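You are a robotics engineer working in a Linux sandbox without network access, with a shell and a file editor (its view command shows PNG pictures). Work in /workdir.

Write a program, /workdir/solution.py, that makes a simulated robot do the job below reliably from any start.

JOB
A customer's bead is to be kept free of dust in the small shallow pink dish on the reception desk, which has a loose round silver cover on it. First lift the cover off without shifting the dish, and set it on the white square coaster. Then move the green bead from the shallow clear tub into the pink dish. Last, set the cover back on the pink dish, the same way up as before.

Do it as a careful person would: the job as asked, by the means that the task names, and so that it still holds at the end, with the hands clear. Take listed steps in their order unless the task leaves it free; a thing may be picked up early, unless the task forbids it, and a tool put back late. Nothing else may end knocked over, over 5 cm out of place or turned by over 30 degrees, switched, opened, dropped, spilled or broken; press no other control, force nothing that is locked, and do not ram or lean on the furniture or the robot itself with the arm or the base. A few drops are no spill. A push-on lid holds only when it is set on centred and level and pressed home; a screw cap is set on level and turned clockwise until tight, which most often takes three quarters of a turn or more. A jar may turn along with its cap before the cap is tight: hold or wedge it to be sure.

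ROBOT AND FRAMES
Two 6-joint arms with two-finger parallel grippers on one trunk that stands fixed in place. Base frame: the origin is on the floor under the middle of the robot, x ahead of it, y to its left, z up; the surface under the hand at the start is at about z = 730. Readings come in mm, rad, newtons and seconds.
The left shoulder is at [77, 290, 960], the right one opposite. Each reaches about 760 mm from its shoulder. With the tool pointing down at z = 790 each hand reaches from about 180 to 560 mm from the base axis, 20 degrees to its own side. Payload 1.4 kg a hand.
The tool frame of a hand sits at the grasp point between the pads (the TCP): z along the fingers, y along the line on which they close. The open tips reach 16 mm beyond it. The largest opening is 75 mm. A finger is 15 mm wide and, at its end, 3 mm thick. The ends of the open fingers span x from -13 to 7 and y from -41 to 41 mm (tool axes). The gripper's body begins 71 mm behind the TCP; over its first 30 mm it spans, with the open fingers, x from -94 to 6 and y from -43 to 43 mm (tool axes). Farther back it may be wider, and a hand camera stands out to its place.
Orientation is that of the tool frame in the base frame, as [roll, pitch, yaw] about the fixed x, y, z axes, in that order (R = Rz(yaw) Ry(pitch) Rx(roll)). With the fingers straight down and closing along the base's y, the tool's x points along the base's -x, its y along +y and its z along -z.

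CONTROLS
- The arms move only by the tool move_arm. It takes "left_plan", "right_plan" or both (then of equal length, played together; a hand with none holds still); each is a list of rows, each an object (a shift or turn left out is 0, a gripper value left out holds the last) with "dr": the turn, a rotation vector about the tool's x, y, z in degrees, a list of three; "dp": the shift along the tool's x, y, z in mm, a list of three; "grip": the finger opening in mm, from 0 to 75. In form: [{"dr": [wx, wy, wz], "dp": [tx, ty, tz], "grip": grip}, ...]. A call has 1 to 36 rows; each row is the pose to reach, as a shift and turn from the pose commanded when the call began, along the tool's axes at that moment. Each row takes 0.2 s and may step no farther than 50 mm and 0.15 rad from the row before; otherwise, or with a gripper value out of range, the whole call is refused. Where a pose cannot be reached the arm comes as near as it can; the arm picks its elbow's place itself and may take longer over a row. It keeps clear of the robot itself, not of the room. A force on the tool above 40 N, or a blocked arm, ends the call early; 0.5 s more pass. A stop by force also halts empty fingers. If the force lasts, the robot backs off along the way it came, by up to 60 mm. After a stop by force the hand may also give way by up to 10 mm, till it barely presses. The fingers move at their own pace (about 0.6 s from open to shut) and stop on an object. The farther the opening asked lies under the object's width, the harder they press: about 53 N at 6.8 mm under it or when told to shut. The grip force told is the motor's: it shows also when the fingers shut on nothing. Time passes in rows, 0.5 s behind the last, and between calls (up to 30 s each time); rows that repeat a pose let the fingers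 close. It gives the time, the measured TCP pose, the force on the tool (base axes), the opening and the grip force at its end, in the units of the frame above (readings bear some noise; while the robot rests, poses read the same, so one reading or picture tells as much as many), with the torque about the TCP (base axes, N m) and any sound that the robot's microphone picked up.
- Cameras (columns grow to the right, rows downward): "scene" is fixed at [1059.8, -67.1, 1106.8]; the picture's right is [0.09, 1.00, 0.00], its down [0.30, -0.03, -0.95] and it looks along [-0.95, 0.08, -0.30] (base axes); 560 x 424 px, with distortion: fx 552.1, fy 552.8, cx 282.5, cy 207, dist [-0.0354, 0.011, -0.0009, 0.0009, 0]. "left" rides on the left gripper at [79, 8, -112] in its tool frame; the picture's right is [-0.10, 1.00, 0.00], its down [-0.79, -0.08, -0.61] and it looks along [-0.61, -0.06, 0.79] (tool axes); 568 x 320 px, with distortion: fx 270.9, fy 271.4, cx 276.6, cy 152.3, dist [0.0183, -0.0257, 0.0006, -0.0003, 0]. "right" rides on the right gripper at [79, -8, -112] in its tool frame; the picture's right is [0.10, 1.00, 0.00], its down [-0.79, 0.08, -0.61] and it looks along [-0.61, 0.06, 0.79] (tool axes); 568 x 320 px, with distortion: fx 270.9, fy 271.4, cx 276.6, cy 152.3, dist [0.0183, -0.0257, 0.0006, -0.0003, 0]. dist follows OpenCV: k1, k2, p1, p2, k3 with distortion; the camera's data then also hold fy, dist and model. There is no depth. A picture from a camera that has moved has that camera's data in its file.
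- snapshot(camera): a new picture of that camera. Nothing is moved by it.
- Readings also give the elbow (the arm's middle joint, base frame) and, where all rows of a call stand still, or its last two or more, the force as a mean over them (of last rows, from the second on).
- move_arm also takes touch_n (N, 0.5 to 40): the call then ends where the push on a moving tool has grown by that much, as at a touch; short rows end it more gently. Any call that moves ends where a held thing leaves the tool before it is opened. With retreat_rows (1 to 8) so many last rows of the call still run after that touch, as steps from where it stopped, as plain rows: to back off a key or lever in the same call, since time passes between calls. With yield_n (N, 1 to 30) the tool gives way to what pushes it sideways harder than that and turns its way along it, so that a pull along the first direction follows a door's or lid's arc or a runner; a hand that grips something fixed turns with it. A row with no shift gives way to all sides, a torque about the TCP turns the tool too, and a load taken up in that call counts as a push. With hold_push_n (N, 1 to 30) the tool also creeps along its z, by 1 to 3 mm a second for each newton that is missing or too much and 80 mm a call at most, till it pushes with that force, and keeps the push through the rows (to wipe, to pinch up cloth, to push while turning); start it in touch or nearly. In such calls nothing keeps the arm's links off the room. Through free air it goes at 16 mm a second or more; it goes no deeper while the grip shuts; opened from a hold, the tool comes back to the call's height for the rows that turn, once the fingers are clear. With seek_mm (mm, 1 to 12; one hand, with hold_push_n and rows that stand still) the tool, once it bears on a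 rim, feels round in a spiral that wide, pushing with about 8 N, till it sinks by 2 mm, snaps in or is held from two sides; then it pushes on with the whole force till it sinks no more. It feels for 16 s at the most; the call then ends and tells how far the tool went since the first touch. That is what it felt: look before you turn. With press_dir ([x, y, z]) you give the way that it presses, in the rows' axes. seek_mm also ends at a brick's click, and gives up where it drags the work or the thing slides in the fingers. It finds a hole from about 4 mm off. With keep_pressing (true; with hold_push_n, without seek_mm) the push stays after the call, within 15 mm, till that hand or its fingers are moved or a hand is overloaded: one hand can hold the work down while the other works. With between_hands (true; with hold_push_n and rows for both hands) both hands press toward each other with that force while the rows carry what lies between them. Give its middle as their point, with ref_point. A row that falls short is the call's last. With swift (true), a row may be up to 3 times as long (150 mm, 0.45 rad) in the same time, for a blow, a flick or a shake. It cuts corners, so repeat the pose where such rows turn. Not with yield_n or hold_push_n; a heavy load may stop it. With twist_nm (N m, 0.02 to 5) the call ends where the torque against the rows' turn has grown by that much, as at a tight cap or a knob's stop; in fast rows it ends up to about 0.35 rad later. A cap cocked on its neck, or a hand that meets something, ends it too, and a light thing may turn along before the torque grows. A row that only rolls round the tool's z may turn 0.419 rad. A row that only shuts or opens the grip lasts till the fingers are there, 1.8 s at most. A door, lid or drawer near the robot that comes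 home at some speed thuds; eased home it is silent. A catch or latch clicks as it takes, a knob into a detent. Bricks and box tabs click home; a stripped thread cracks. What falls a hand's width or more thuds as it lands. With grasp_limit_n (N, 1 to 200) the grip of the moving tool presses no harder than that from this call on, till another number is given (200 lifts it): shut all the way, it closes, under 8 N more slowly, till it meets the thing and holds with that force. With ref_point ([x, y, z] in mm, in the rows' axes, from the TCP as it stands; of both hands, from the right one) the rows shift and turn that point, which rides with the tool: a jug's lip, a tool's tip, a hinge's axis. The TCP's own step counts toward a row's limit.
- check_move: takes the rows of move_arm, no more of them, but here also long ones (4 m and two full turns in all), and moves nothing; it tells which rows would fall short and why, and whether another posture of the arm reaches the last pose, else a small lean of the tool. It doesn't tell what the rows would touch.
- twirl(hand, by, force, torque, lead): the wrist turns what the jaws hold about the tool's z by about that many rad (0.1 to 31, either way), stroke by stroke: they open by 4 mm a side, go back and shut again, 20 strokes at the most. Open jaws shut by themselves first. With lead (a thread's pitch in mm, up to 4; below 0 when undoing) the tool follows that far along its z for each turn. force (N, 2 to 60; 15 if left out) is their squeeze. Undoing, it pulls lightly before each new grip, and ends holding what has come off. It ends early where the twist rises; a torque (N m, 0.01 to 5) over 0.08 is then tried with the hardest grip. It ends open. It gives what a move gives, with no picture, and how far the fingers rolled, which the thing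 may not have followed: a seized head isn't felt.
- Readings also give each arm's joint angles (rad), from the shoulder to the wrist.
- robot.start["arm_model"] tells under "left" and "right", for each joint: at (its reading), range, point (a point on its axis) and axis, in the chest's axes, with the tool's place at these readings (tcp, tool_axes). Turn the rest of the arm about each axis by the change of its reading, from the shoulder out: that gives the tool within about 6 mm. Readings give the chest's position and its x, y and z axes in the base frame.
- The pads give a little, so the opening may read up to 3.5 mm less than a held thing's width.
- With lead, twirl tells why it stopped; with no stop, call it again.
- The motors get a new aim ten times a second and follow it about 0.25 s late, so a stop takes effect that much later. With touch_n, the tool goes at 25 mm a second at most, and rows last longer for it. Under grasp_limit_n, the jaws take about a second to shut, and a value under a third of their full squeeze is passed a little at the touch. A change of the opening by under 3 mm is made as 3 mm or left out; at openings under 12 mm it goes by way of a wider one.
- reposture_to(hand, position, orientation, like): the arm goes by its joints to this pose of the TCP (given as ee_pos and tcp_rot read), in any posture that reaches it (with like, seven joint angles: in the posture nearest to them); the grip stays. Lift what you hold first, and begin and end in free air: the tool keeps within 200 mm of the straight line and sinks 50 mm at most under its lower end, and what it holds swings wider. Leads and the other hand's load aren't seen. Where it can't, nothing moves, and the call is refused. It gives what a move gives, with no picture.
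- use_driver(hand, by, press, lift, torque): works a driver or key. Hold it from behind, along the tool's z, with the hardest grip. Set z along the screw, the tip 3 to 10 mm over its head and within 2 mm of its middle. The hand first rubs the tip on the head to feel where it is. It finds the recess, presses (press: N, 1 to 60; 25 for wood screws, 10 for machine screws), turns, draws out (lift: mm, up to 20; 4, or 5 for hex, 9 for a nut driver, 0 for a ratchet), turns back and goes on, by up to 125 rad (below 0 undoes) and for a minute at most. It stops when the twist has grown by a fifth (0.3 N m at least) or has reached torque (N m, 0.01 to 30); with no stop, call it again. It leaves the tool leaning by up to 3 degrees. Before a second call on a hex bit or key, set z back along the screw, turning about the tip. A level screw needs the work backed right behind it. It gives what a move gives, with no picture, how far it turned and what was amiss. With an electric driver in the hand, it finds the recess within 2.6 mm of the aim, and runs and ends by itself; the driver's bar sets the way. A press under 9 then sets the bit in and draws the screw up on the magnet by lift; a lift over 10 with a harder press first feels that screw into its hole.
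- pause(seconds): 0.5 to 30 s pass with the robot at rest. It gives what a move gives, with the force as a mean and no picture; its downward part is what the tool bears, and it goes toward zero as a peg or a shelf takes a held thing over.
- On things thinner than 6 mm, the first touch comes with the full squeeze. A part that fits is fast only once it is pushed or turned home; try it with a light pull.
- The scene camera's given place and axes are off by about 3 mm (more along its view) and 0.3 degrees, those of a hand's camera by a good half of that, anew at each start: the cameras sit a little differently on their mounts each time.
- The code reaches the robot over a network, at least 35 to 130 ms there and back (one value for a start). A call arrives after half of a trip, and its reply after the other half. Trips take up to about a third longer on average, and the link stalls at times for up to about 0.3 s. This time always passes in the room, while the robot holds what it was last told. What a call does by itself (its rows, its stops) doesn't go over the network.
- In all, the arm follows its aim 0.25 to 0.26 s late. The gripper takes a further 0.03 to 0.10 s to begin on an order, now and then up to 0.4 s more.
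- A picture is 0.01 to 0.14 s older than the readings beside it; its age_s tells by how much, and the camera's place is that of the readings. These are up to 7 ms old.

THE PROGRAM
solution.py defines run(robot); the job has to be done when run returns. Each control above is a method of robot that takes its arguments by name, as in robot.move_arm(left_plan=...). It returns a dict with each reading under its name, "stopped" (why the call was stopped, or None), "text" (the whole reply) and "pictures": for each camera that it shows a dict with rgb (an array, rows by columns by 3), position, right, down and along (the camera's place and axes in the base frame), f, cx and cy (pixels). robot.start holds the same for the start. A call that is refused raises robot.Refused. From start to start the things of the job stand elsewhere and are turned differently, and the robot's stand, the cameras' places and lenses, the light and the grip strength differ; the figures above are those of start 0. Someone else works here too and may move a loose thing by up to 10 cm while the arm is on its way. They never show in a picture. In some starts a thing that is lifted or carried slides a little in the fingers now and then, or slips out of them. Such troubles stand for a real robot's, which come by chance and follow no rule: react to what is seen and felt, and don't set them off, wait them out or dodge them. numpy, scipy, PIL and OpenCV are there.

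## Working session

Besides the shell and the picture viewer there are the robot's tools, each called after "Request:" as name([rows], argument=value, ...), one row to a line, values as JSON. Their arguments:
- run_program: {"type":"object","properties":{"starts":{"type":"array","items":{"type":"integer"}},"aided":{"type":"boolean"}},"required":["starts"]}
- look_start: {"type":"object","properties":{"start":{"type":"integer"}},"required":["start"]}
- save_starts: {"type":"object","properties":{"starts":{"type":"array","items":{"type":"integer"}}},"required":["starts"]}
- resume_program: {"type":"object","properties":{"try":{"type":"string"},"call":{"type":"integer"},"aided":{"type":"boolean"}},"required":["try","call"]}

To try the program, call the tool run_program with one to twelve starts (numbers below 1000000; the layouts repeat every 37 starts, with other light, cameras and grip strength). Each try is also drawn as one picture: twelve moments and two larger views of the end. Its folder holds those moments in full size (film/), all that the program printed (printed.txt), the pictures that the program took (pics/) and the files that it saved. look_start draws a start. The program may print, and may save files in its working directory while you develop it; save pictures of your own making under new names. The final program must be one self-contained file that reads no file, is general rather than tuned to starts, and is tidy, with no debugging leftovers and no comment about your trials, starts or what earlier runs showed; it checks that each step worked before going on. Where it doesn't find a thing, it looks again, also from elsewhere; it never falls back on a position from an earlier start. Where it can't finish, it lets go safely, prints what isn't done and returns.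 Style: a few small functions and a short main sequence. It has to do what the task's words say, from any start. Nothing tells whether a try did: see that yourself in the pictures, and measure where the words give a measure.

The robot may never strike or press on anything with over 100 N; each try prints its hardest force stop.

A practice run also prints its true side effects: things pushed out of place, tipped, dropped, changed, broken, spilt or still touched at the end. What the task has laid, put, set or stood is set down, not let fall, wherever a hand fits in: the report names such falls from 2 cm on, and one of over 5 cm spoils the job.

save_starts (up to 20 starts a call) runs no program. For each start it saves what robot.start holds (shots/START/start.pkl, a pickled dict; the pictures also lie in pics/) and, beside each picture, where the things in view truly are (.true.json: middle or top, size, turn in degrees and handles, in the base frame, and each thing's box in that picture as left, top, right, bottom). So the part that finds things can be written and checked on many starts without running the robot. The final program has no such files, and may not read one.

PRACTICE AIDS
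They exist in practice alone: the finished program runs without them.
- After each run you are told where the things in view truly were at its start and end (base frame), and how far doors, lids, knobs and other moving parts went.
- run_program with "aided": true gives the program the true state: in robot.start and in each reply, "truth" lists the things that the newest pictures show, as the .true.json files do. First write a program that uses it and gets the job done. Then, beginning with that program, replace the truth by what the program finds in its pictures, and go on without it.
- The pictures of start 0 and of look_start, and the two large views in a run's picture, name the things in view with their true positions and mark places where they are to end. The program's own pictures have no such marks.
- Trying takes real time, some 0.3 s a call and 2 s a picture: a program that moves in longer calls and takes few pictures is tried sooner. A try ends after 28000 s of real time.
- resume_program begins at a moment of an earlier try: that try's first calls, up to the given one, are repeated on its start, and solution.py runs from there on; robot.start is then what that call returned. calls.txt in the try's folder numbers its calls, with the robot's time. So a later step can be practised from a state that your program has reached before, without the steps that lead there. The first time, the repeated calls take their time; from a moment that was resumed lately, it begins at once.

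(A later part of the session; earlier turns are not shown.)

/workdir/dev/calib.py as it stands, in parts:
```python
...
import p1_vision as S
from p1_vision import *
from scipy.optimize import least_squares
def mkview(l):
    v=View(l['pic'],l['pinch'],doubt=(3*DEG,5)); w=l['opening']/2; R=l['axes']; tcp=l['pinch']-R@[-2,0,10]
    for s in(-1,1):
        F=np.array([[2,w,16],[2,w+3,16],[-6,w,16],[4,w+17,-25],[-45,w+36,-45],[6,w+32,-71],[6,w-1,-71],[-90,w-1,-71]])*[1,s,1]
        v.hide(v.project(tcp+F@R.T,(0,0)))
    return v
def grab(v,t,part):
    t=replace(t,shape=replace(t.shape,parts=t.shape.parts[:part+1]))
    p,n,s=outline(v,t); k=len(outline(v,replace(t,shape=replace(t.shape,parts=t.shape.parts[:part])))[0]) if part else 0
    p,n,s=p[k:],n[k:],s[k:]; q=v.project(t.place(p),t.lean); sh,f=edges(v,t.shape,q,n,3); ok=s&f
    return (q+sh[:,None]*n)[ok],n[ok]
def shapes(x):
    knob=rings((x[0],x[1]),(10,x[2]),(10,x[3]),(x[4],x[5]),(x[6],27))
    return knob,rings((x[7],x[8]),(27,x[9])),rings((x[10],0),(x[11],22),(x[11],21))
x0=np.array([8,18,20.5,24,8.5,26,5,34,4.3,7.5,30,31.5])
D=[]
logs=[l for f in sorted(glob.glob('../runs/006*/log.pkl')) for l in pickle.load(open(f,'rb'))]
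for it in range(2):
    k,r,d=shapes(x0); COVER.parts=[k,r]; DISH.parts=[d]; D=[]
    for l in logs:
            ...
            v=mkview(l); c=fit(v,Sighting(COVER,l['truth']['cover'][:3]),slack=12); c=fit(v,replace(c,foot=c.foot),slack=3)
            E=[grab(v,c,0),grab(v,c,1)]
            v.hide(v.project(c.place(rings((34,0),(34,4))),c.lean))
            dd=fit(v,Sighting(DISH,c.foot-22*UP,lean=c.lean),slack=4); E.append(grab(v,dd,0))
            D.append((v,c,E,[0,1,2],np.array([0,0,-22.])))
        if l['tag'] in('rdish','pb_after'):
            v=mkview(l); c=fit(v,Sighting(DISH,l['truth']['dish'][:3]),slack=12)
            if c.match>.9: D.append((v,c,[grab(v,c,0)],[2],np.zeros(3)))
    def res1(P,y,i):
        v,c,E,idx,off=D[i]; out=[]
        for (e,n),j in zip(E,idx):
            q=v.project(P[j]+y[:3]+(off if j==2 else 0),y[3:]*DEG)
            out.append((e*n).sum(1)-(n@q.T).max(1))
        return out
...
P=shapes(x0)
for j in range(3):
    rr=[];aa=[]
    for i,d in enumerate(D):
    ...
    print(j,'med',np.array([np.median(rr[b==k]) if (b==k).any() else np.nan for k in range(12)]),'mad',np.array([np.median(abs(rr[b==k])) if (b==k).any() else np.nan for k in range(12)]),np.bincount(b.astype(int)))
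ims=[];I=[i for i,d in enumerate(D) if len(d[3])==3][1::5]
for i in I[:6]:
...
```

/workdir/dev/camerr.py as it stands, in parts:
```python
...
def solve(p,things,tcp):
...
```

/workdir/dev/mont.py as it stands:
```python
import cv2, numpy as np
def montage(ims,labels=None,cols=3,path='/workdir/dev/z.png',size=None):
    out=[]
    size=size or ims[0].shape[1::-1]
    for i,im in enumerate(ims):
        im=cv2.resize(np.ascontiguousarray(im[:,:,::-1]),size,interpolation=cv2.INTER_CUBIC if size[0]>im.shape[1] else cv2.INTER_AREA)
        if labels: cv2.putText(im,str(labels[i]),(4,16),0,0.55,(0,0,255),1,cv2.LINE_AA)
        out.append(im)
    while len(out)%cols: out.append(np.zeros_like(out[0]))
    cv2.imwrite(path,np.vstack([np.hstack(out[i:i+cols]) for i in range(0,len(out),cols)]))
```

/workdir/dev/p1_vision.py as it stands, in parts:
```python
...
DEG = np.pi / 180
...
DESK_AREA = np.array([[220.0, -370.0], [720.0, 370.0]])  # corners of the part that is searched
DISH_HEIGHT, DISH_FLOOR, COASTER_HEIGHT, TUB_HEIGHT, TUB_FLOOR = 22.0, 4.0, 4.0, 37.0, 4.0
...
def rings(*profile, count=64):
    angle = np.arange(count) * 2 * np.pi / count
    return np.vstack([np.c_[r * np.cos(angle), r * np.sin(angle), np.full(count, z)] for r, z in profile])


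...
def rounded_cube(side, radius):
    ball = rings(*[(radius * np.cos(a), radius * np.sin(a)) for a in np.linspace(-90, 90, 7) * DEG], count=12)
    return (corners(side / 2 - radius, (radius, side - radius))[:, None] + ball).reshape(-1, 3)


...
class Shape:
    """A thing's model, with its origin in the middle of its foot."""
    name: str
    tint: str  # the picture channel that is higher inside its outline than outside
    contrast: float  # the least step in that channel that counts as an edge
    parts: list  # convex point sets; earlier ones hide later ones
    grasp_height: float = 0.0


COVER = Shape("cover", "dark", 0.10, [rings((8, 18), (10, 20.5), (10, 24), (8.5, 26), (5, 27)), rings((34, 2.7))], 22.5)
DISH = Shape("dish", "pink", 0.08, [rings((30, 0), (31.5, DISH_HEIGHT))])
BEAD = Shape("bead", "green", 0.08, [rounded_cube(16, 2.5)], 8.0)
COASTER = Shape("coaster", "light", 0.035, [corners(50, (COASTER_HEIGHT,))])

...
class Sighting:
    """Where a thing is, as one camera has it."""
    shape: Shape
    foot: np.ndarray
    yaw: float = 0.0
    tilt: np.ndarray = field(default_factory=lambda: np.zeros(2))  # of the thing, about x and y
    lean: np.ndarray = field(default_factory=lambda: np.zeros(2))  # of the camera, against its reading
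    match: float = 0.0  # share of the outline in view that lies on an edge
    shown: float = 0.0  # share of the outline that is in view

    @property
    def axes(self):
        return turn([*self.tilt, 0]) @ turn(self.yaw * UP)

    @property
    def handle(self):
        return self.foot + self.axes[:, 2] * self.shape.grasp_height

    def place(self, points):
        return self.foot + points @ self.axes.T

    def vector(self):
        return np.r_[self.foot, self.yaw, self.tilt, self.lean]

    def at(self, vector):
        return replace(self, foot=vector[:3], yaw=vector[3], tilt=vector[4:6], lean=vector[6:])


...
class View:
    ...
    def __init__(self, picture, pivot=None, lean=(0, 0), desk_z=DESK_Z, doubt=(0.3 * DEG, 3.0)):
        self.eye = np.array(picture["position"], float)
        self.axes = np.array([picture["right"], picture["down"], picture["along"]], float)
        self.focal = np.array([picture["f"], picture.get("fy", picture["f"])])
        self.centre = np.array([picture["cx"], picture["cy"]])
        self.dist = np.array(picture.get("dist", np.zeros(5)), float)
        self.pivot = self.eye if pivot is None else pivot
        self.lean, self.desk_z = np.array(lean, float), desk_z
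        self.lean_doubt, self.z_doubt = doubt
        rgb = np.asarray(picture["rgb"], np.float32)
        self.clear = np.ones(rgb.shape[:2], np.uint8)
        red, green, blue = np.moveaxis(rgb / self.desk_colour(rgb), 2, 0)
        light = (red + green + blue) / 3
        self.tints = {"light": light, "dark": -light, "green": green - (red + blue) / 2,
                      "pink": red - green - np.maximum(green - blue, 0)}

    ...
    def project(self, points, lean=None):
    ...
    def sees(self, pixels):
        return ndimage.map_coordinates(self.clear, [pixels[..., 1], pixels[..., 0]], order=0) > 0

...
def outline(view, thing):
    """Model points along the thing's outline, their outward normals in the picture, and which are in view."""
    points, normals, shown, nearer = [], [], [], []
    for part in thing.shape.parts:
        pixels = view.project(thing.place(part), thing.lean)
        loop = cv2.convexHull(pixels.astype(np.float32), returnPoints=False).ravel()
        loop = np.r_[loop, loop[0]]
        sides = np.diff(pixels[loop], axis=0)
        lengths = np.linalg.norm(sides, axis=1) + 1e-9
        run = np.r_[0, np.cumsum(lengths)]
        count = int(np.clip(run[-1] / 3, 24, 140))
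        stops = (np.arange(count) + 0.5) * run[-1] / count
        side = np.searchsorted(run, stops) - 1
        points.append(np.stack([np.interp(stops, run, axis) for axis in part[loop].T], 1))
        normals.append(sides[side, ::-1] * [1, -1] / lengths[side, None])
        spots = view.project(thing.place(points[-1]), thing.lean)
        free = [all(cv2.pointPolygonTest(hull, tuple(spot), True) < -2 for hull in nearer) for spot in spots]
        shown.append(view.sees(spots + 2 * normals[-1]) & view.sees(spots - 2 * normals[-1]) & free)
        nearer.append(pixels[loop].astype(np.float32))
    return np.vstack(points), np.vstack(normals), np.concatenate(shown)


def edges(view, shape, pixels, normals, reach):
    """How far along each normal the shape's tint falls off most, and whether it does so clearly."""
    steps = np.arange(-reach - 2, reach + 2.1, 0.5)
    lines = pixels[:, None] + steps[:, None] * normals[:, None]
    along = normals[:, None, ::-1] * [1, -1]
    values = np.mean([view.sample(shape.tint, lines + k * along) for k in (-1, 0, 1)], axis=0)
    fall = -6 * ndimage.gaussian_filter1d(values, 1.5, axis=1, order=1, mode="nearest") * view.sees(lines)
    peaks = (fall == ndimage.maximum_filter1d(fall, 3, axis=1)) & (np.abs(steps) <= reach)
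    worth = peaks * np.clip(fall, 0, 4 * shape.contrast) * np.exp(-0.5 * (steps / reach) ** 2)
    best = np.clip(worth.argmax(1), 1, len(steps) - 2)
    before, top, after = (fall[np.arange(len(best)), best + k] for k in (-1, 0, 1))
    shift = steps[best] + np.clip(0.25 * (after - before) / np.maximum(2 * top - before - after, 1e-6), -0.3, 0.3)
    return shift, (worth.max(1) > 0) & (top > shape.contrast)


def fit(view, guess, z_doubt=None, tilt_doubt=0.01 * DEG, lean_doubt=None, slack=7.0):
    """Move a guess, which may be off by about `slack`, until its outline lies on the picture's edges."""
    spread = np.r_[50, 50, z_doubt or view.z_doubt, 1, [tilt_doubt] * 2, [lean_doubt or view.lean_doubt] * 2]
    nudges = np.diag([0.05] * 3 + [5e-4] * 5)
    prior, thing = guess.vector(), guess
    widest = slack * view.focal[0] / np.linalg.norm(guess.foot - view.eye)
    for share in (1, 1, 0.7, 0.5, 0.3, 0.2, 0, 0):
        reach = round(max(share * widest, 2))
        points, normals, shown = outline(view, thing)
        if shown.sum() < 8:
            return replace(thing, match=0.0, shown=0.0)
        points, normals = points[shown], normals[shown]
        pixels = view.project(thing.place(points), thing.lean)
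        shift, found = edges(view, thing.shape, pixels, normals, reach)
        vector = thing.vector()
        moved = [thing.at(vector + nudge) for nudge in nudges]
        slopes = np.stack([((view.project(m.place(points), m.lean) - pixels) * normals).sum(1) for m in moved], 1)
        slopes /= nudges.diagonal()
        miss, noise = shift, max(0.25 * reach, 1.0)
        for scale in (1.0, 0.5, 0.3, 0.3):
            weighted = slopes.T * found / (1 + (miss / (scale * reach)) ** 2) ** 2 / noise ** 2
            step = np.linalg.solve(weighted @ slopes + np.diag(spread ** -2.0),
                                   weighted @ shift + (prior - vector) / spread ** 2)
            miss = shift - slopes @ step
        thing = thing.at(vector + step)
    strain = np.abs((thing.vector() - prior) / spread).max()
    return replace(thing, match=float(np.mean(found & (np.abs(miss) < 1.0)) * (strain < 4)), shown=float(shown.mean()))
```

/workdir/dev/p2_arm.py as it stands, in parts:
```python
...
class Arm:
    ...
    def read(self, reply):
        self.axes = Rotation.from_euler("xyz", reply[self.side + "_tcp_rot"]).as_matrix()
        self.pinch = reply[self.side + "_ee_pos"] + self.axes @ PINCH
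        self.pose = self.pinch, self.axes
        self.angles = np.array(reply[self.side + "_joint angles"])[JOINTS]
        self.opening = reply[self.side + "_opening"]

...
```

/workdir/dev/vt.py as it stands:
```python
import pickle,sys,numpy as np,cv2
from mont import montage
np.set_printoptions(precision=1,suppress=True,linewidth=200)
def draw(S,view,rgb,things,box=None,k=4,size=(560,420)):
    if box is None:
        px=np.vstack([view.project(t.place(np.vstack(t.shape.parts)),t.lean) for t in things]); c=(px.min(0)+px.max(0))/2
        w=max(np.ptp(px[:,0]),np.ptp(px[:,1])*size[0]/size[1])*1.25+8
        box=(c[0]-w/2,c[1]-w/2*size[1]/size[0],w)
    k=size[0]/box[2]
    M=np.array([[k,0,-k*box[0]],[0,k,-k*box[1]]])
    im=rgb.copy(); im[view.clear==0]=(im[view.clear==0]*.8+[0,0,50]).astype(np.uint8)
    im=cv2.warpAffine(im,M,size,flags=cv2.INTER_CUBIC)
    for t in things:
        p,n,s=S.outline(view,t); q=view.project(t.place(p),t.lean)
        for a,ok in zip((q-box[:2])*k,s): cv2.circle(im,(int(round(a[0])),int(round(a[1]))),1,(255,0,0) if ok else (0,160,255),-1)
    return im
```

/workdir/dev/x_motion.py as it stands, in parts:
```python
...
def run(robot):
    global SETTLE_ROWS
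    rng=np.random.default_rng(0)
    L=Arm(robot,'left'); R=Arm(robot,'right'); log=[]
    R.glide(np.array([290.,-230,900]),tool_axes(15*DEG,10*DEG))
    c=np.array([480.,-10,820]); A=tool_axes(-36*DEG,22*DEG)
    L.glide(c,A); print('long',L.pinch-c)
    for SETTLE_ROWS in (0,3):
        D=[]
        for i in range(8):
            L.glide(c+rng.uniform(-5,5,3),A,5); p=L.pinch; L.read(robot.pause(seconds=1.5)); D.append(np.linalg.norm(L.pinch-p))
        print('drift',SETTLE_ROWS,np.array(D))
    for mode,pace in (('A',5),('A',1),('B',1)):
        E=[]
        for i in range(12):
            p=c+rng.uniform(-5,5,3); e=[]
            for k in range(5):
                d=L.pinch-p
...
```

View /workdir/dev/z.png

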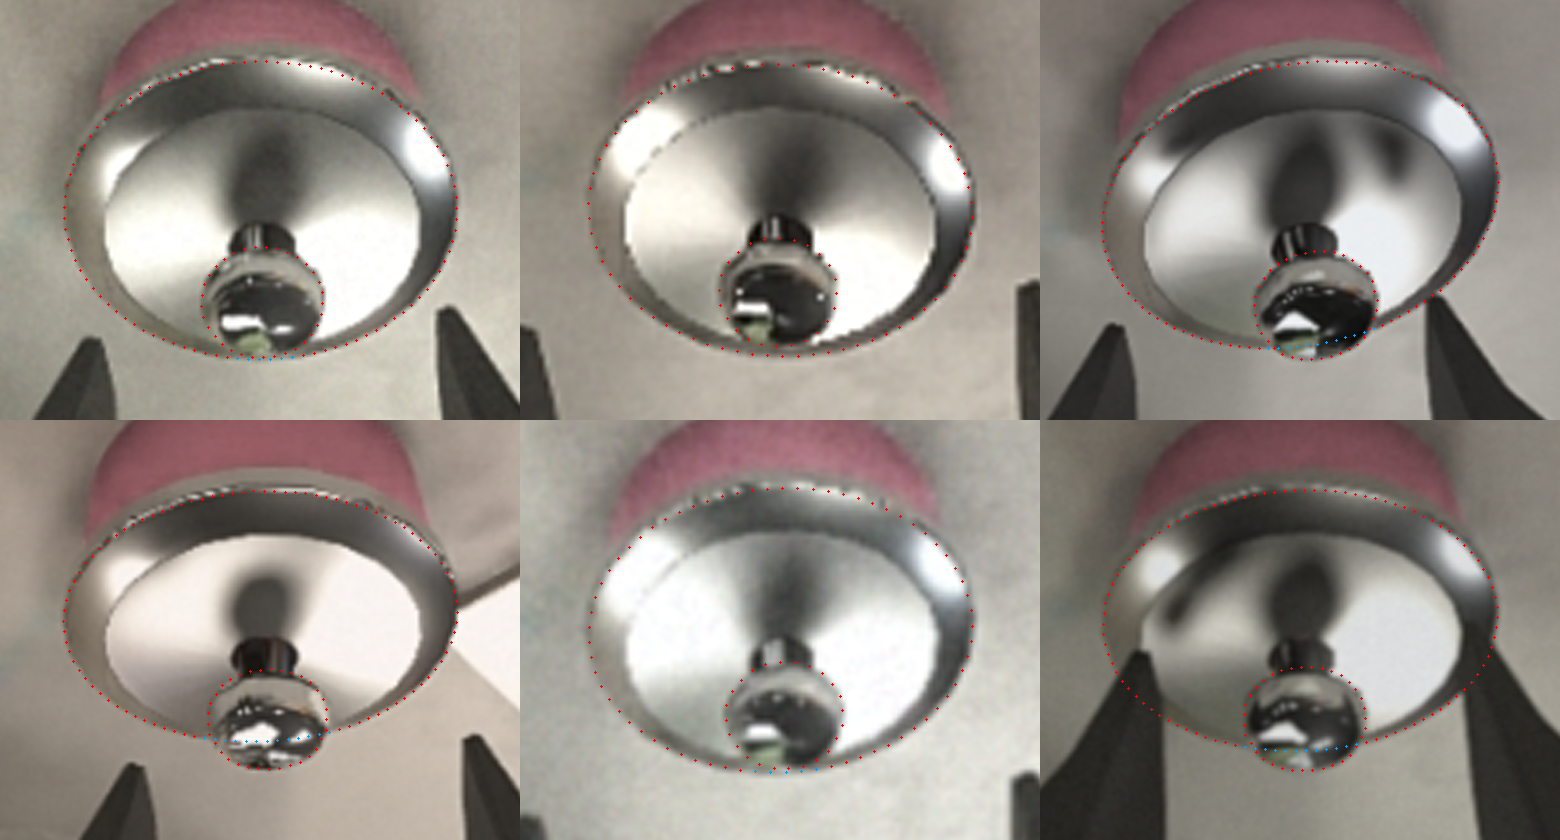

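```bash
cd /workdir/dev; python3 - <<'EOF'
s=open('p1_vision.py').read()
s=s.replace('''    parts: list  # convex point sets; earlier ones hide later ones
    grasp_height: float = 0.0
''','''    parts: list  # convex point sets; earlier ones hide later ones
    grasp_height: float = 0.0
    crease: int = -1  # the part, if any, whose outline may be a step either way
''')
s=s.replace('''COVER = Shape("cover", "dark", 0.10, [rings((8, 18), (10, 20.5), (10, 24), (8.5, 26), (5, 27)), rings((34, 2.7))], 22.5)
DISH = Shape("dish", "pink", 0.08, [rings((30, 0), (31.5, DISH_HEIGHT))])''','''KNOB = rings((8.7, 17.7), (10, 20.2), (10, 23.3), (8.3, 26.4), (5, 27))
COVER = Shape("cover", "dark", 0.07, [KNOB, rings((27, 9)), rings((34, 5.0))], 22.0, crease=1)
DISH = Shape("dish", "pink", 0.06, [rings((30, 0), (31.6, 21), (31.6, DISH_HEIGHT))])''')
s=s.replace('''their outward normals in the picture, and which are in view."""
    points, normals, shown, nearer = [], [], [], []
    for part in thing.shape.parts:''','''their normals in the picture, which are in view, and their parts."""
    points, normals, shown, owners, nearer = [], [], [], [], []
    for index, part in enumerate(thing.shape.parts):''')
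s=s.replace('''        nearer.append(pixels[loop].astype(np.float32))
    return np.vstack(points), np.vstack(normals), np.concatenate(shown)''','''        owners.append(np.full(count, index))
        nearer.append(pixels[loop].astype(np.float32))
    return np.vstack(points), np.vstack(normals), np.concatenate(shown), np.concatenate(owners)''')
s=s.replace("def edges(view, shape, pixels, normals, reach):","def edges(view, shape, pixels, normals, owners, reach):")
s=s.replace('''* view.sees(lines)
''','''* view.sees(lines)
    fall[owners == shape.crease] = np.abs(fall[owners == shape.crease])
''')
s=s.replace("points, normals, shown = outline(view, thing)","points, normals, shown, owners = outline(view, thing)")
s=s.replace("edges(view, thing.shape, pixels, normals, reach)","edges(view, thing.shape, pixels, normals, owners[shown], reach)")
open('p1_vision.py','w').write(s)
s=open('vt.py').read().replace("p,n,s=S.outline(view,t)","p,n,s,_=S.outline(view,t)"); open('vt.py','w').write(s)
s=open('calib.py').read()
a=s.index("def grab"); b=s.index("def shapes")
s=s[:a]+'''def grab(v,t,part):
    p,n,s,o=outline(v,t); q=v.project(t.place(p),t.lean); sh,f=edges(v,t.shape,q,n,o,3); ok=s&f&(o==part)
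    return (q+sh[:,None]*n)[ok],n[ok]
'''+s[b:]
s=s.replace("return knob,rings((x[7],x[8]),(27,x[9])),rings(","return knob,rings((x[6],x[9])),rings((x[7],x[8])),rings(").replace("(x[6],27))","(5,27))")
s=s.replace("x0=np.array([8,18,20.5,24,8.5,26,5,34,4.3,7.5,30,31.5])","x0=np.array([8.7,17.7,20.2,23.3,8.3,26.4,27,34,5.2,9,30,31.6])")
s=s.replace("k,r,d=shapes(x0); COVER.parts=[k,r]","k,cr,r,d=shapes(x0); COVER.parts=[k,cr,r]").replace("E=[grab(v,c,0),grab(v,c,1)]","E=[grab(v,c,0),grab(v,c,1),grab(v,c,2)]")
s=s.replace("E,[0,1,2],np","E,[0,1,2,3],np").replace("[grab(v,c,0)],[2]","[grab(v,c,0)],[3]").replace("off if j==2","off if j==3").replace("for j in range(3)","for j in range(4)").replace("len(d[3])==3","len(d[3])==4").replace("P[:2])","P[:3])").replace("range(2):\n    k,cr","range(3):\n    k,cr")
open('calib.py','w').write(s)
EOF
python3 calib.py
```

```text
[8.53, 17.73, 20.52, 23.22, 8.32, 26.43, 26.93, 34.0, 5.12, 8.41, 29.73, 31.73]
[8.27, 17.89, 20.58, 23.08, 8.2, 26.71, 26.94, 33.89, 5.1, 8.06, 29.67, 31.78]
[8.29, 17.9, 20.3, 22.87, 8.1, 26.73, 26.95, 33.82, 5.08, 7.93, 29.64, 31.8]
0 med [ 0.2 -0.   0.  -0.1  0.  -0.2  0.1  0.1 -0.7 -0.2 -0.1  0.1] mad [0.9 0.4 0.2 0.5 0.2 0.2 0.5 0.4 0.9 0.6 0.4 0.3] [31 76 43 61 75 69 98 62 76 59 57 54]
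1 med [-0.  -0.  -0.   0.1  0.1  0.   0.1 -0.  -0.1 -0.   0.2  0.1] mad [0.1 0.2 0.4 0.2 0.1 0.1 0.7 0.2 0.2 0.1 0.6 0.6] [283 199 123  95 120 188  35 156  94  95 126 199]
2 med [-1.7  0.   1.2 -0.1 -0.2 -0.   0.  -0.   0.   0.2  0.4 -1.7] mad [1.7 1.  1.2 0.2 0.2 0.1 0.1 0.1 0.1 0.2 0.4 1.8] [287 176 136 111 120 250 115 184 136 127 100 183]
3 med [-0.1 -0.   0.1 -0.  -0.  -0.   0.  -0.  -0.   0.   0.1 -0. ] mad [0.1 0.1 0.2 0.1 0.1 0.1 0.1 0.1 0.1 0.1 0.1 0.1] [384 308 212 151  54 115 180 121  61 130 252 294]
```

```bash
cd /workdir/dev; python3 - <<'EOF'
s=open('p1_vision.py').read()
s=s.replace("KNOB = rings((8.7, 17.7), (10, 20.2), (10, 23.3), (8.3, 26.4), (5, 27))","KNOB = rings((8.3, 18), (10, 20.4), (10, 23), (8.1, 26.7), (5, 27))")
s=s.replace("rings((27, 9)), rings((34, 5.0))","rings((27.1, 8)), rings((34, 5))").replace("rings((30, 0), (31.6, 21), (31.6, DISH_HEIGHT))","rings((29.8, 0), (31.9, 21), (31.9, DISH_HEIGHT))")
s=s.replace("rounded_cube(16, 2.5)","rounded_cube(15.6, 2.5)")
open('p1_vision.py','w').write(s)
s=open('calib.py').read(); open('mk.py','w').write("from p1_vision import *\n"+s[s.index("def mkview"):s.index("def grab")])
EOF
cat > t2.py <<'EOF'
from vt import *
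import glob
from mk import *
SH={'cover':COVER,'dish':DISH,'bead':BEAD,'coaster':COASTER}
def F(v,l,n,**k):
    t=l['truth'][n]; g=Sighting(SH[n],t[:3],t[3]*DEG,lean=k.pop('lean',np.zeros(2))); f=fit(v,g,slack=12,**k); f2=fit(v,f,slack=3,**{**k,'z_doubt':20})
    return f2,f2.foot-g.foot
def hide(v,c): v.hide(v.project(c.place(np.vstack(c.shape.parts+([rings((34,0))] if c.shape is COVER else []))),c.lean))
def s(x): return '['+' '.join('%4.1f'%a for a in x)+']'
for f in sorted(glob.glob('../runs/006*/log.pkl')):
    L={l['tag']:l for l in pickle.load(open(f,'rb'))}; print(f[12:-8]); rel=[]; zl=[]; mm=[]
    for tag in ['c1_far','c1_hover','c1_at','c1_lift','p2_far','p2_hover','p2_down','p2_after']:
        if tag not in L: continue
        l=L[tag]; v=mkview(l); c,ec=F(v,l,'cover'); hide(v,c); d,ed=F(v,l,'dish',lean=c.lean,lean_doubt=.3*DEG); rel.append(s(ed-ec)); mm.append('%.2f/%.2f'%(c.match,d.match))
        if tag in('c1_far','c1_at','p2_after'): zl.append('%s z%.1f'%(s(c.lean/DEG),ec[2]))
    print('  dish-cover',*rel); print('  match',*mm)
    for tag in ['p1_after','c2_far','c2_at']:
        if tag not in L: continue
        l=L[tag]; v=mkview(l); c,ec=F(v,l,'cover'); zl.append('c %s z%.1f m%.2f'%(s(c.lean/DEG),ec[2],c.match))
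    print('  left',*zl); zl=[]
    if 'rdish' not in L: continue
    l=L['rdish']; d,e=F(mkview(l),l,'dish'); zl.append('rdish %s z%.1f'%(s(d.lean/DEG),e[2]))
    for tag in ['b_far','b_hover','b_at']:
        b,e=F(mkview(L[tag]),L[tag],'bead',lean=d.lean,lean_doubt=.1*DEG); zl.append('%s%s y%.0f m%.2f'%(tag[1:],s(e),b.yaw/DEG-L[tag]['truth']['bead'][3],b.match))
    l=L['pb_after']; d,e=F(mkview(l),l,'dish'); b,eb=F(mkview(l),l,'bead',lean=d.lean,lean_doubt=.1*DEG); zl.append('bead-dish %s'%s(eb-e))
    print('  right',*zl)
EOF
time python3 t2.py
```

```text
start103
  dish-cover [-0.8  0.7  1.3] [-0.9  0.9  1.9] [-0.9  0.9  1.9] [-6.2  5.3 13.9] [ 1.3 -2.3 -1.5] [ 0.1 -0.7  0.9] [-0.5  0.4  1.4] [-1.8  1.4  3.3]
  match 0.75/1.00 0.76/1.00 0.74/1.00 0.47/0.76 0.72/0.00 0.73/1.00 0.72/1.00 0.75/1.00
  left [-0.2 -0.3] z0.3 [-0.2 -0.4] z1.4 [-0.6 -0.2] z1.4 c [-0.5 -2.3] z-2.3 m0.75 c [-0.1 -0.8] z-0.9 m0.77 c [-0.3 -0.4] z-1.3 m0.76
  right rdish [ 0.8 -2.2] z8.4 _far[ 2.0  2.2  2.4] y6 m0.96 _hover[ 0.7 -0.2  1.9] y6 m0.91 _at[ 1.5  1.3  1.7] y5 m0.88 bead-dish [-0.7  0.1  1.0]
start12
  dish-cover [-1.3  1.1  2.4] [-1.1  1.1  2.5] [-0.3  0.4  1.2] [-5.0  3.8  9.5] [-0.5 -0.0  1.4] [-6.8  4.0 12.6] [-0.7  1.0  1.7] [-0.2  0.7  1.4]
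  match 0.73/1.00 0.74/1.00 0.68/1.00 0.43/1.00 0.69/1.00 0.48/0.72 0.72/1.00 0.72/1.00
  left [ 0.0 -0.1] z1.3 [ 0.1  0.0] z3.8 [ 0.3  0.1] z3.4 c [ 0.7  0.2] z1.2 m0.68 c [ 0.5  0.4] z0.3 m0.70 c [ 0.3 -0.1] z0.2 m0.68
  right rdish [ 1.5 -2.3] z3.8 _far[ 6.6  4.5  1.6] y2 m0.96 _hover[ 5.4  6.3  1.9] y3 m1.00 _at[ 5.6  7.0 -0.9] y2 m0.90 bead-dish [ 0.5  0.2  0.0]
start13
  dish-cover [13.2 -9.9 -11.9] [-0.2  0.2  1.1] [-0.7  0.8  1.8] [-1.2  1.4  5.8] [ 2.7  7.6 -7.1] [-0.0  1.1  1.8] [-0.9  1.4  3.1] [16.1  0.3 -4.7]
  match 0.50/0.00 0.77/1.00 0.75/1.00 0.47/0.95 0.81/0.00 0.73/1.00 0.55/1.00 0.52/0.00
  left [-5.7 -3.6] z11.9 [ 1.3 -3.2] z6.0 [-0.9 -9.3] z4.7 c [ 1.3 -4.7] z1.6 m0.79 c [ 1.9 -3.5] z3.2 m0.84 c [ 1.7 -2.8] z3.8 m0.83
  right rdish [ 0.5 -0.8] z3.8 _far[ 7.3  2.3 -0.9] y3 m0.92 _hover[ 4.4  0.1  1.7] y2 m1.00 _at[ 5.6  1.7  0.8] y4 m0.67 bead-dish [ 5.7  4.8 -4.2]
start18
  dish-cover [ 2.5 -10.2  5.5] [ 3.0 -11.9  4.9] [ 2.5 -11.3  4.8] [-1.7 -0.1  2.3]
  match 0.70/0.00 0.77/0.00 0.77/0.00 0.76/1.00
  left [-0.2  6.3] z-5.5 [-0.8  6.1] z-4.8
start2
  dish-cover [-1.1  0.8  1.9] [-0.6  0.5  2.1] [-0.7  0.6  1.9] [-4.8  2.8 10.5] [ 4.1  0.8 -3.8]
  match 0.71/1.00 0.73/1.00 0.72/1.00 0.47/0.95 0.76/0.00
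  left [-0.2 -1.3] z1.8 [-0.2 -1.5] z4.1 c [ 0.7 -3.4] z-1.3 m0.70 c [ 0.8 -2.0] z0.2 m0.76 c [ 0.2 -1.7] z0.7 m0.71
  right rdish [ 0.2  0.6] z5.3 _far[ 2.6 -3.0  0.5] y1 m0.92 _hover[-0.3 -2.8  2.5] y1 m1.00 _at[-6.6 -2.4  0.4] y6 m0.33 bead-dish [16.8 11.8 -11.9]
start27
  dish-cover [-0.6  0.6  1.2] [-0.7  0.7  1.5] [-1.0  1.2  1.8] [-1.1  0.6  4.6] [-2.2  1.2  1.9] [ 0.2  0.9  3.1] [-2.0  2.2  5.4] [-0.5  1.0  1.3]
  match 0.66/1.00 0.78/1.00 0.65/1.00 0.38/0.94 0.79/1.00 0.48/0.73 0.55/0.98 0.64/1.00
  left [-1.9 -0.1] z2.6 [-2.7 -0.5] z2.5 [-2.1 -0.3] z3.0 c [-1.8 -0.9] z1.8 m0.71 c [-1.4 -0.8] z2.0 m0.66 c [-2.7 -1.2] z1.7 m0.68
  right rdish [ 2.0 -1.0] z8.1 _far[ 5.7  3.2  3.6] y4 m0.92 _hover[ 2.7  1.6  4.4] y3 m0.97 _at[ 3.7  3.0  2.8] y3 m0.85 bead-dish [-0.6 -0.3  1.4]
start33
  dish-cover [-1.3  1.2  2.5] [-1.1  1.0  2.4] [-0.7  0.7  1.5] [-4.5  4.0 10.5] [-0.2  0.0 -1.5] [-0.8  1.2  1.2] [-1.1  0.6  1.8] [-2.0  1.4  3.2]
  match 0.76/1.00 0.80/1.00 0.69/1.00 0.42/0.89 0.82/0.00 0.79/1.00 0.76/1.00 0.71/1.00
  left [ 0.0 -0.1] z0.9 [-0.1 -0.2] z1.8 [-0.2 -0.2] z1.1 c [-1.3 -2.0] z-2.4 m0.78 c [-0.6 -1.9] z-1.7 m0.86 c [-0.2  0.2] z0.0 m0.72
  right rdish [-2.2 -0.1] z-2.9 _far[ 4.4 -2.8 -6.5] y3 m0.96 _hover[ 2.4 -2.5 -4.3] y2 m1.00 _at[ 4.7 -2.0 -4.5] y2 m0.95 bead-dish [ 0.6  0.8 -0.7]
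start38
  dish-cover [-1.3  1.0  2.3] [-0.5  0.4  1.3] [-0.9  0.7  1.9] [-0.2  0.1  0.4] [ 1.2 -0.5 -1.9] [-0.9  0.8  1.0] [-0.3  0.7  1.1] [-1.5  1.7  3.1]
  match 0.71/1.00 0.75/1.00 0.73/1.00 0.75/1.00 0.76/0.00 0.75/1.00 0.72/1.00 0.74/1.00
  left [ 0.2  0.5] z0.7 [ 0.1  0.3] z2.5 [-0.2  0.6] z1.2 c [-0.0  0.9] z-0.5 m0.68 c [ 0.1  0.9] z-0.4 m0.67 c [-0.1  0.4] z-0.7 m0.71
  right rdish [ 2.5 -1.4] z6.9 _far[ 1.9 -3.5  6.3] y-3 m1.00 _hover[ 2.2 -0.3  4.3] y-1 m1.00 _at[ 3.2  0.8  2.5] y-2 m0.93 bead-dish [-0.2 -0.1  0.5]
start4
  dish-cover [-1.6  1.4  3.1] [ 8.4 -4.7 -8.7] [-0.6  0.6  1.5] [-6.9  5.6 14.0] [-0.4 -2.4 -2.9] [ 0.4 -0.9 -1.8] [ 0.5 -0.8 -0.9] [-2.0  0.4  2.2]
  match 0.72/1.00 0.47/0.00 0.65/1.00 0.42/0.75 0.73/0.00 0.70/1.00 0.70/1.00 0.70/1.00
  left [ 0.1 -0.6] z1.7 [-0.1 -0.5] z3.3 [-0.1 -0.7] z2.3 c [-1.4 -1.7] z-0.2 m0.80 c [-1.3 -1.7] z0.0 m0.81 c [ 0.0 -0.3] z1.6 m0.65
  right rdish [ 3.9 -1.4] z9.2 _far[ 6.4  1.8  4.0] y1 m1.00 _hover[ 3.3  2.4  4.1] y1 m0.97 _at[ 6.5  3.7 -1.6] y2 m0.82 bead-dish [ 1.3  0.7 -0.7]
start9
  dish-cover [13.6 -0.4 -2.4] [-7.6 -8.2  2.6] [-19.5 10.1 17.0] [-14.7 10.2 26.2] [-31.5  6.8 30.2] [-26.5  7.2 30.9] [-22.5  2.0 18.8] [ 2.1 12.1  7.8]
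  match 0.23/0.00 0.42/0.38 0.60/0.62 0.38/0.52 0.27/0.67 0.29/0.46 0.26/0.77 0.28/0.00
  left [-2.6 -3.2] z2.4 [ 1.7 -7.0] z-5.4 [ 2.5 -2.0] z-7.8 c [-5.3 -2.2] z12.0 m0.58 c [-3.8 -4.4] z4.4 m0.59 c [-5.5 -5.6] z8.2 m0.50
  right rdish [-1.2  2.0] z-4.0 _far[ 6.7 -0.6 -6.8] y2 m0.96 _hover[ 6.1 -2.7 -5.8] y2 m0.97 _at[ 5.5 -2.5 -6.0] y2 m0.50 bead-dish [ 3.7  3.1  0.8]
real	0m8.628s
user	0m8.637s
sys	0m0.131s
```

```bash
cd /workdir/dev; python3 - <<'EOF'
s=open('p1_vision.py').read()
a=s.index("def fit(")
s=s[:a]+'''def fit(view, guess, prior, spread, slack):
    """Move a guess that is off by about `slack` until its outline lies on the picture's edges."""
    nudges = np.diag([0.05] * 3 + [5e-4] * 5)
    widest = slack * view.focal[0] / np.linalg.norm(guess.foot - view.eye)
    thing = guess
    for share in (1, 0.7, 0.5, 0, 0, 0):
        reach = round(max(share * widest, 2))
        points, normals, shown, owners = outline(view, thing)
        if shown.sum() < 8:
            return replace(thing, match=0.0, shown=0.0, score=0.0)
        points, normals = points[shown], normals[shown]
        pixels = view.project(thing.place(points), thing.lean)
        shift, strength = edges(view, thing.shape, pixels, normals, owners[shown], reach)
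        vector = thing.vector()
        moved = [thing.at(vector + nudge) for nudge in nudges]
        slopes = np.stack([((view.project(m.place(points), m.lean) - pixels) * normals).sum(1) for m in moved], 1)
        slopes /= nudges.diagonal()
        miss, noise = shift, 0.35 * reach
        for scale in (1.0, 0.5, 0.3, 0.3):
            weighted = slopes.T * (strength > 1) / (1 + (miss / (scale * reach)) ** 2) ** 2 / noise ** 2
            step = np.linalg.solve(weighted @ slopes + np.diag(spread ** -2.0),
                                   weighted @ shift + (prior - vector) / spread ** 2)
            miss = shift - slopes @ step
        thing = thing.at(vector + step)
    on_edge = (strength > 1) & (np.abs(miss) < 1)
    strain = (((thing.vector() - prior) / spread) ** 2).sum()
    score = np.mean(on_edge * np.minimum(strength, 4) ** 0.25) * shown.mean() ** 0.3 - 0.008 * strain
    return replace(thing, match=on_edge.mean() * (strain < 25), shown=shown.mean(), score=score)


def scan(view, guess, radius, step):
    """Slide a guess's outline over its level; gives the places where it meets the most edges, with their worth."""
    shape = guess.shape
    points, normals, _, owners = outline(view, guess)
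    chosen = np.linspace(0, len(points) - 1, min(len(points), 60)).astype(int)
    span = np.arange(-radius, radius + 0.1, step)
    shifts = np.stack(np.meshgrid(span, span, [0.0], indexing="ij"), -1)[:, :, 0]
    inside = np.all((guess.foot + shifts)[..., :2] >= DESK_AREA[0], -1) & np.all(
        (guess.foot + shifts)[..., :2] <= DESK_AREA[1], -1)
    pixels = view.project(guess.place(points[chosen]) + shifts[inside][:, None], guess.lean)
    blur = max(0.45 * step * view.focal[0] / np.linalg.norm(guess.foot - view.eye), 1.0)
    column, row = np.moveaxis(np.clip(np.round(pixels), 0, np.array(view.clear.shape[::-1]) - 1).astype(int), -1, 0)
    down, right = np.gradient(cv2.GaussianBlur(view.tints[shape.tint], (0, 0), blur))
    fall = -2.5 * blur * (right[row, column] * normals[chosen, 0] + down[row, column] * normals[chosen, 1])
    fall = np.where(owners[chosen] == shape.crease, np.abs(fall), fall)
    free = cv2.erode(view.clear, np.ones((5, 5)), borderValue=0)[row, column]
    worth = np.zeros(inside.shape)
    worth[inside] = (np.clip(fall / shape.contrast, -1, 3) * free).sum(1) / np.sqrt(free.sum(1) + 10)
    peaks = (worth == ndimage.maximum_filter(worth, 3)) & (worth > 0)
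    return [(worth[i, j], replace(guess, foot=guess.foot + shifts[i, j])) for i, j in np.argwhere(peaks)]


def locate(view, guesses, radius, z_doubt=None, tilt_doubt=0.01 * DEG, least=0.25):
    """The best sighting within `radius` of any of the guesses that shows at least `least` of its outline."""
    step = float(np.clip(radius / 12, 1.5, 5))
    spread = np.r_[50, 50, z_doubt or view.z_doubt, 1, [tilt_doubt] * 2, [view.lean_doubt] * 2]
    seeds = [seed for guess in guesses for seed in scan(view, replace(guess, lean=view.lean), radius, step)]
    seeds = [seed for _, seed in sorted(seeds, key=lambda pair: -pair[0])[:5 + min(len(guesses), 15)]]
    fits = [fit(view, seed, seed.vector(), spread, step + 1.5) for seed in seeds]
    fits = [one for one in fits if one.match >= one.shape.match and one.shown >= least]
    return max(fits, key=lambda one: one.score, default=None)
'''
s=s.replace('''    return shift, (worth.max(1) > 0) & (top > shape.contrast)''','''    return shift, (worth.max(1) > 0) * np.maximum(top, 0) / shape.contrast''')
s=s.replace("falls off most, and whether it does so clearly.","falls off most, and by how many times its least contrast.")
s=s.replace("    shown: float = 0.0  # share of the outline that is in view\n","    shown: float = 0.0  # share of the outline that is in view\n    score: float = 0.0\n")
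s=s.replace("    parts: list  # convex","    match: float  # the least share of its outline that has to lie on edges\n    parts: list  # convex")
s=s.replace('"dark", 0.07, [','"dark", 0.07, 0.55, [').replace('"pink", 0.06, [','"pink", 0.06, 0.8, [').replace('"green", 0.08, [','"green", 0.06, 0.7, [').replace('"light", 0.035, [','"light", 0.035, 0.7, [')
s=s.replace('"green": green - (red + blue) / 2,','"green": green - np.maximum(red, blue),')
open('p1_vision.py','w').write(s)
s=open('t2.py').read()
a=s.index("def F("); b=s.index("def hide")
s=s[:a]+'''rng=np.random.default_rng(0)
def F(v,l,n,**k):
    t=l['truth'][n]; g=Sighting(SH[n],t[:3]+np.r_[rng.uniform(-5,5,2),0],t[3]*DEG)
    if 'lean' in k: v.lean=k['lean']; v.lean_doubt=k['lean_doubt']
    f=locate(v,[g],24,z_doubt=8,least=.15)
    if f is None: f=replace(g,foot=g.foot*0+t[:3]+50)
    return f,f.foot-t[:3]
'''+s[b:]
open('t2.py','w').write(s)
EOF
time python3 t2.py
```

```text
start103
  dish-cover [-1.0  0.9  1.7] [-0.8  0.8  1.6] [-0.9  0.8  1.9] [ 1.2 -0.9  0.5] [47.8 54.6 48.3] [ 0.1 -0.7  0.8] [-0.4  0.3  1.2] [-1.4  1.0  2.5]
  match 0.75/1.00 0.75/1.00 0.74/1.00 0.70/1.00 0.72/0.00 0.73/1.00 0.71/1.00 0.75/1.00
  left [-0.2 -0.3] z0.3 [-0.2 -0.4] z1.4 [-0.5 -0.2] z1.4 c [-0.5 -2.3] z-2.2 m0.75 c [ 0.0 -0.8] z-1.0 m0.78 c [-0.3 -0.4] z-1.3 m0.77
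  right rdish [ 0.9 -2.2] z8.1 _far[ 0.8  2.0  3.7] y6 m0.96 _hover[-0.3 -0.3  3.2] y6 m0.94 _at[ 0.6  1.2  2.5] y4 m0.88 bead-dish [-1.3 -0.3  1.9]
start12
  dish-cover [-1.3  1.1  2.2] [-1.1  1.0  2.4] [-0.3  0.3  1.2] [-0.6  0.3  1.3] [ 0.2 -0.5  0.4] [-1.1  0.1  0.9] [-0.8  1.1  1.8] [-0.4  0.8  1.5]
  match 0.74/1.00 0.74/1.00 0.67/1.00 0.69/1.00 0.69/1.00 0.69/1.00 0.72/1.00 0.71/1.00
  left [ 0.0 -0.1] z1.2 [ 0.1  0.0] z3.8 [ 0.2  0.0] z3.3 c [ 0.7  0.2] z1.3 m0.69 c [ 0.0 -2.3] z-2.3 m0.64 c [ 0.3 -0.1] z0.2 m0.69
  right rdish [ 1.4 -2.2] z4.0 _far[ 5.1  4.5  3.6] y1 m1.00 _hover[ 4.9  6.3  2.6] y3 m1.00 _at[ 4.7  6.9 -0.1] y2 m0.95 bead-dish [-0.4 -0.5  1.2]
start13
  dish-cover [-0.3  0.1  0.3] [ 0.0  0.0  0.5] [ 0.0  0.0  0.0] [44.0 64.0 54.7] [ 0.0  0.0  0.0] [ 0.1  1.0  1.5] [ 0.0  0.0  0.0] [-0.1  0.4  0.2]
  match 0.75/1.00 0.76/1.00 0.00/0.00 0.56/0.00 0.00/0.00 0.75/1.00 0.00/0.00 0.75/1.00
  left [ 1.2 -3.0] z4.8 [ 0.0  0.0] z50.0 [ 1.1 -3.0] z5.8 c [ 0.0  0.0] z50.0 m0.00 c [ 1.8 -3.4] z3.3 m0.84 c [ 1.7 -2.8] z3.8 m0.83
  right rdish [ 0.5 -0.8] z3.8 _far[ 5.9  2.2  0.3] y3 m0.92 _hover[ 3.7  0.1  2.3] y2 m1.00 _at[ 4.8  1.6  1.4] y4 m0.87 bead-dish [ 5.2  4.3 -3.6]
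start18
  dish-cover [ 0.0  0.0  0.0] [52.9 38.2 54.9] [ 0.0  0.0  0.0] [-1.7 -0.1  2.3]
  match 0.00/0.00 0.78/0.00 0.00/0.00 0.76/1.00
  left [ 0.0  0.0] z50.0 [ 0.0  0.0] z50.0
start2
  dish-cover [-1.0  0.8  1.7] [-0.5  0.4  1.8] [ 0.0  0.0  0.0] [ 0.0  0.0  0.0] [50.8 58.7 46.1]
  match 0.71/1.00 0.73/1.00 0.00/0.00 0.00/0.00 0.71/0.00
  left [-0.2 -1.2] z1.9 [ 0.0  0.0] z50.0 c [ 0.8 -2.0] z0.3 m0.71 c [ 1.0 -1.8] z0.7 m0.76 c [ 0.2 -1.7] z0.7 m0.71
  right rdish [ 0.2  0.5] z5.2 _far[ 0.9 -3.0  1.9] y1 m0.96 _hover[-0.8 -2.8  2.9] y1 m1.00 _at[50.0 50.0 50.0] y0 m0.00 bead-dish [14.6 10.2 -10.0]
start27
  dish-cover [-0.4  0.4  1.0] [-0.6  0.7  1.5] [-0.9  1.0  1.6] [-0.6  0.4  0.8] [-2.1  1.1  1.8] [-1.0  0.7  1.4] [-0.4  0.8  0.7] [-0.3  0.8  1.1]
  match 0.66/1.00 0.79/1.00 0.68/1.00 0.75/1.00 0.80/1.00 0.76/1.00 0.71/1.00 0.64/1.00
  left [-1.9 -0.1] z2.6 [-2.7 -0.5] z2.6 [-2.0 -0.2] z3.2 c [-1.8 -1.0] z1.8 m0.71 c [-1.3 -0.8] z2.2 m0.67 c [-2.7 -1.2] z1.8 m0.68
  right rdish [ 1.9 -0.9] z8.2 _far[ 3.5  3.1  6.0] y3 m1.00 _hover[ 1.8  1.6  5.5] y3 m0.94 _at[ 2.5  2.9  3.9] y3 m0.88 bead-dish [ 0.1  0.1  0.8]
start33
  dish-cover [-1.2  1.0  2.1] [-1.0  0.9  2.2] [-0.6  0.6  1.3] [-0.2  0.4  1.0] [46.8 56.1 48.4] [-0.8  1.2  1.2] [-1.1  0.6  1.9] [-1.6  1.1  2.5]
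  match 0.76/1.00 0.79/1.00 0.70/1.00 0.78/1.00 0.83/0.00 0.78/1.00 0.76/1.00 0.73/1.00
  left [ 0.0 -0.1] z0.9 [-0.1 -0.2] z1.9 [-0.2 -0.2] z1.1 c [-1.3 -1.8] z-2.1 m0.77 c [-0.5 -1.9] z-1.5 m0.85 c [-0.2  0.2] z0.0 m0.73
  right rdish [-2.2 -0.0] z-3.0 _far[ 2.2 -3.1 -4.2] y2 m0.96 _hover[ 1.7 -2.6 -3.5] y2 m1.00 _at[ 3.8 -2.1 -3.7] y2 m0.92 bead-dish [-1.8 -1.1  2.2]
start38
  dish-cover [-1.0  0.8  1.7] [-0.4  0.4  1.1] [-1.0  0.8  2.0] [-0.1  0.1  0.3] [49.3 52.4 47.8] [-0.8  0.8  1.0] [-0.2  0.6  0.9] [-1.2  1.4  2.5]
  match 0.72/1.00 0.75/1.00 0.71/1.00 0.74/1.00 0.77/0.00 0.75/1.00 0.72/1.00 0.72/1.00
  left [ 0.2  0.5] z0.6 [ 0.0  0.3] z2.4 [-0.2  0.5] z1.1 c [-0.7 -1.8] z-3.1 m0.66 c [ 0.4 -1.0] z-1.8 m0.75 c [-0.1  0.4] z-0.6 m0.71
  right rdish [ 2.4 -1.4] z7.0 _far[ 2.1 -3.4  6.2] y-3 m1.00 _hover[ 1.7 -0.3  4.8] y-2 m1.00 _at[ 2.5  0.8  3.1] y-2 m0.93 bead-dish [-0.9 -0.7  1.5]
start4
  dish-cover [-1.2  1.0  2.2] [-0.7  0.6  1.6] [ 0.0  0.0  0.0] [ 0.4 -0.4  1.1] [45.6 53.7 46.7] [ 0.8 -1.2 -2.5] [ 0.4 -0.7 -0.8] [-1.7  0.1  1.6]
  match 0.72/1.00 0.72/1.00 0.00/0.00 0.65/1.00 0.68/0.00 0.66/1.00 0.66/1.00 0.71/1.00
  left [ 0.1 -0.6] z1.6 [ 0.0  0.0] z50.0 [-0.0 -0.6] z2.5 c [-1.4 -1.6] z0.0 m0.80 c [-1.2 -1.7] z0.1 m0.81 c [-2.1 -2.2] z1.1 m0.65
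  right rdish [ 3.7 -1.4] z9.4 _far[ 4.4  1.8  6.3] y-1 m1.00 _hover[ 2.6  2.5  4.9] y1 m0.91 _at[ 4.4  3.6  0.9] y1 m0.87 bead-dish [ 1.3  0.7 -0.5]
start9
  dish-cover [ 0.0  0.0  0.0] [ 0.0  0.0  0.0] [-12.3  5.9 10.4] [-6.0 11.0  8.8] [ 0.0  0.0  0.0] [36.9 69.4 50.6] [ 0.0  0.0  0.0] [ 0.0  0.0  0.0]
  match 0.00/0.00 0.00/0.00 0.57/0.90 0.55/1.00 0.00/0.00 0.55/0.00 0.00/0.00 0.00/0.00
  left [ 0.0  0.0] z50.0 [-1.0 -3.9] z1.7 [ 0.0  0.0] z50.0 c [ 0.0  0.0] z50.0 m0.00 c [ 0.0  0.0] z50.0 m0.00 c [ 0.0  0.0] z50.0 m0.00
  right rdish [-1.2  2.0] z-4.0 _far[ 4.2 -0.7 -5.2] y2 m0.92 _hover[ 5.1 -2.7 -5.0] y2 m0.97 _at[ 6.2 -2.5 -5.7] y2 m0.74 bead-dish [ 6.4  5.1 -1.6]
real	0m19.329s
user	0m19.248s
sys	0m0.152s
```

```bash
cd /workdir/dev; cat > t3.py <<'EOF'
from vt import *
import p1_vision as S
from mk import *
COVER.match=0.1
ims=[];lab=[]
for s,tag in [(9,'c1_far'),(9,'c1_at'),(9,'c2_far'),(9,'p2_down'),(18,'c1_far'),(13,'c1_at'),(2,'c1_lift'),(4,'c1_at')]:
    l={l['tag']:l for l in pickle.load(open(f'../runs/006_start{s}/log.pkl','rb'))}[tag]
    v=mkview(l); t=l['truth']['cover']; f=locate(v,[Sighting(COVER,t[:3])],24,z_doubt=8)
    print(s,tag,f.foot-t[:3],f.lean/DEG,round(f.match,2),round(f.score,2))
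    ims.append(draw(S,v,l['pic']['rgb'],[f],size=(400,330))); lab.append((s,tag))
montage(ims,lab,cols=4)
EOF
python3 t3.py
```

```text
9 c1_far [ -0.4 -11.4   9.8] [-3.  -1.2] 0.67 0.85
9 c1_at [ 12.4 -15.4   0.6] [-0.7 -4.3] 0.57 0.7
9 c2_far [ 19.  -21.2  -1.5] [ 2.  -2.1] 0.42 0.54
9 p2_down [  5.  -18.4   3.9] [-3.8  0.1] 0.56 0.65
18 c1_far [-22.3  15.1  -1.8] [-0.2 -0.5] 0.51 0.71
13 c1_at [-2.3 -6.4  6. ] [ 1.3 -3.1] 0.75 0.94
2 c1_lift [ 0.5 -5.8  4.9] [-0.4 -0.3] 0.71 0.85
4 c1_at [ 3.  -4.7  3.3] [-0.1 -0.5] 0.65 0.81
```

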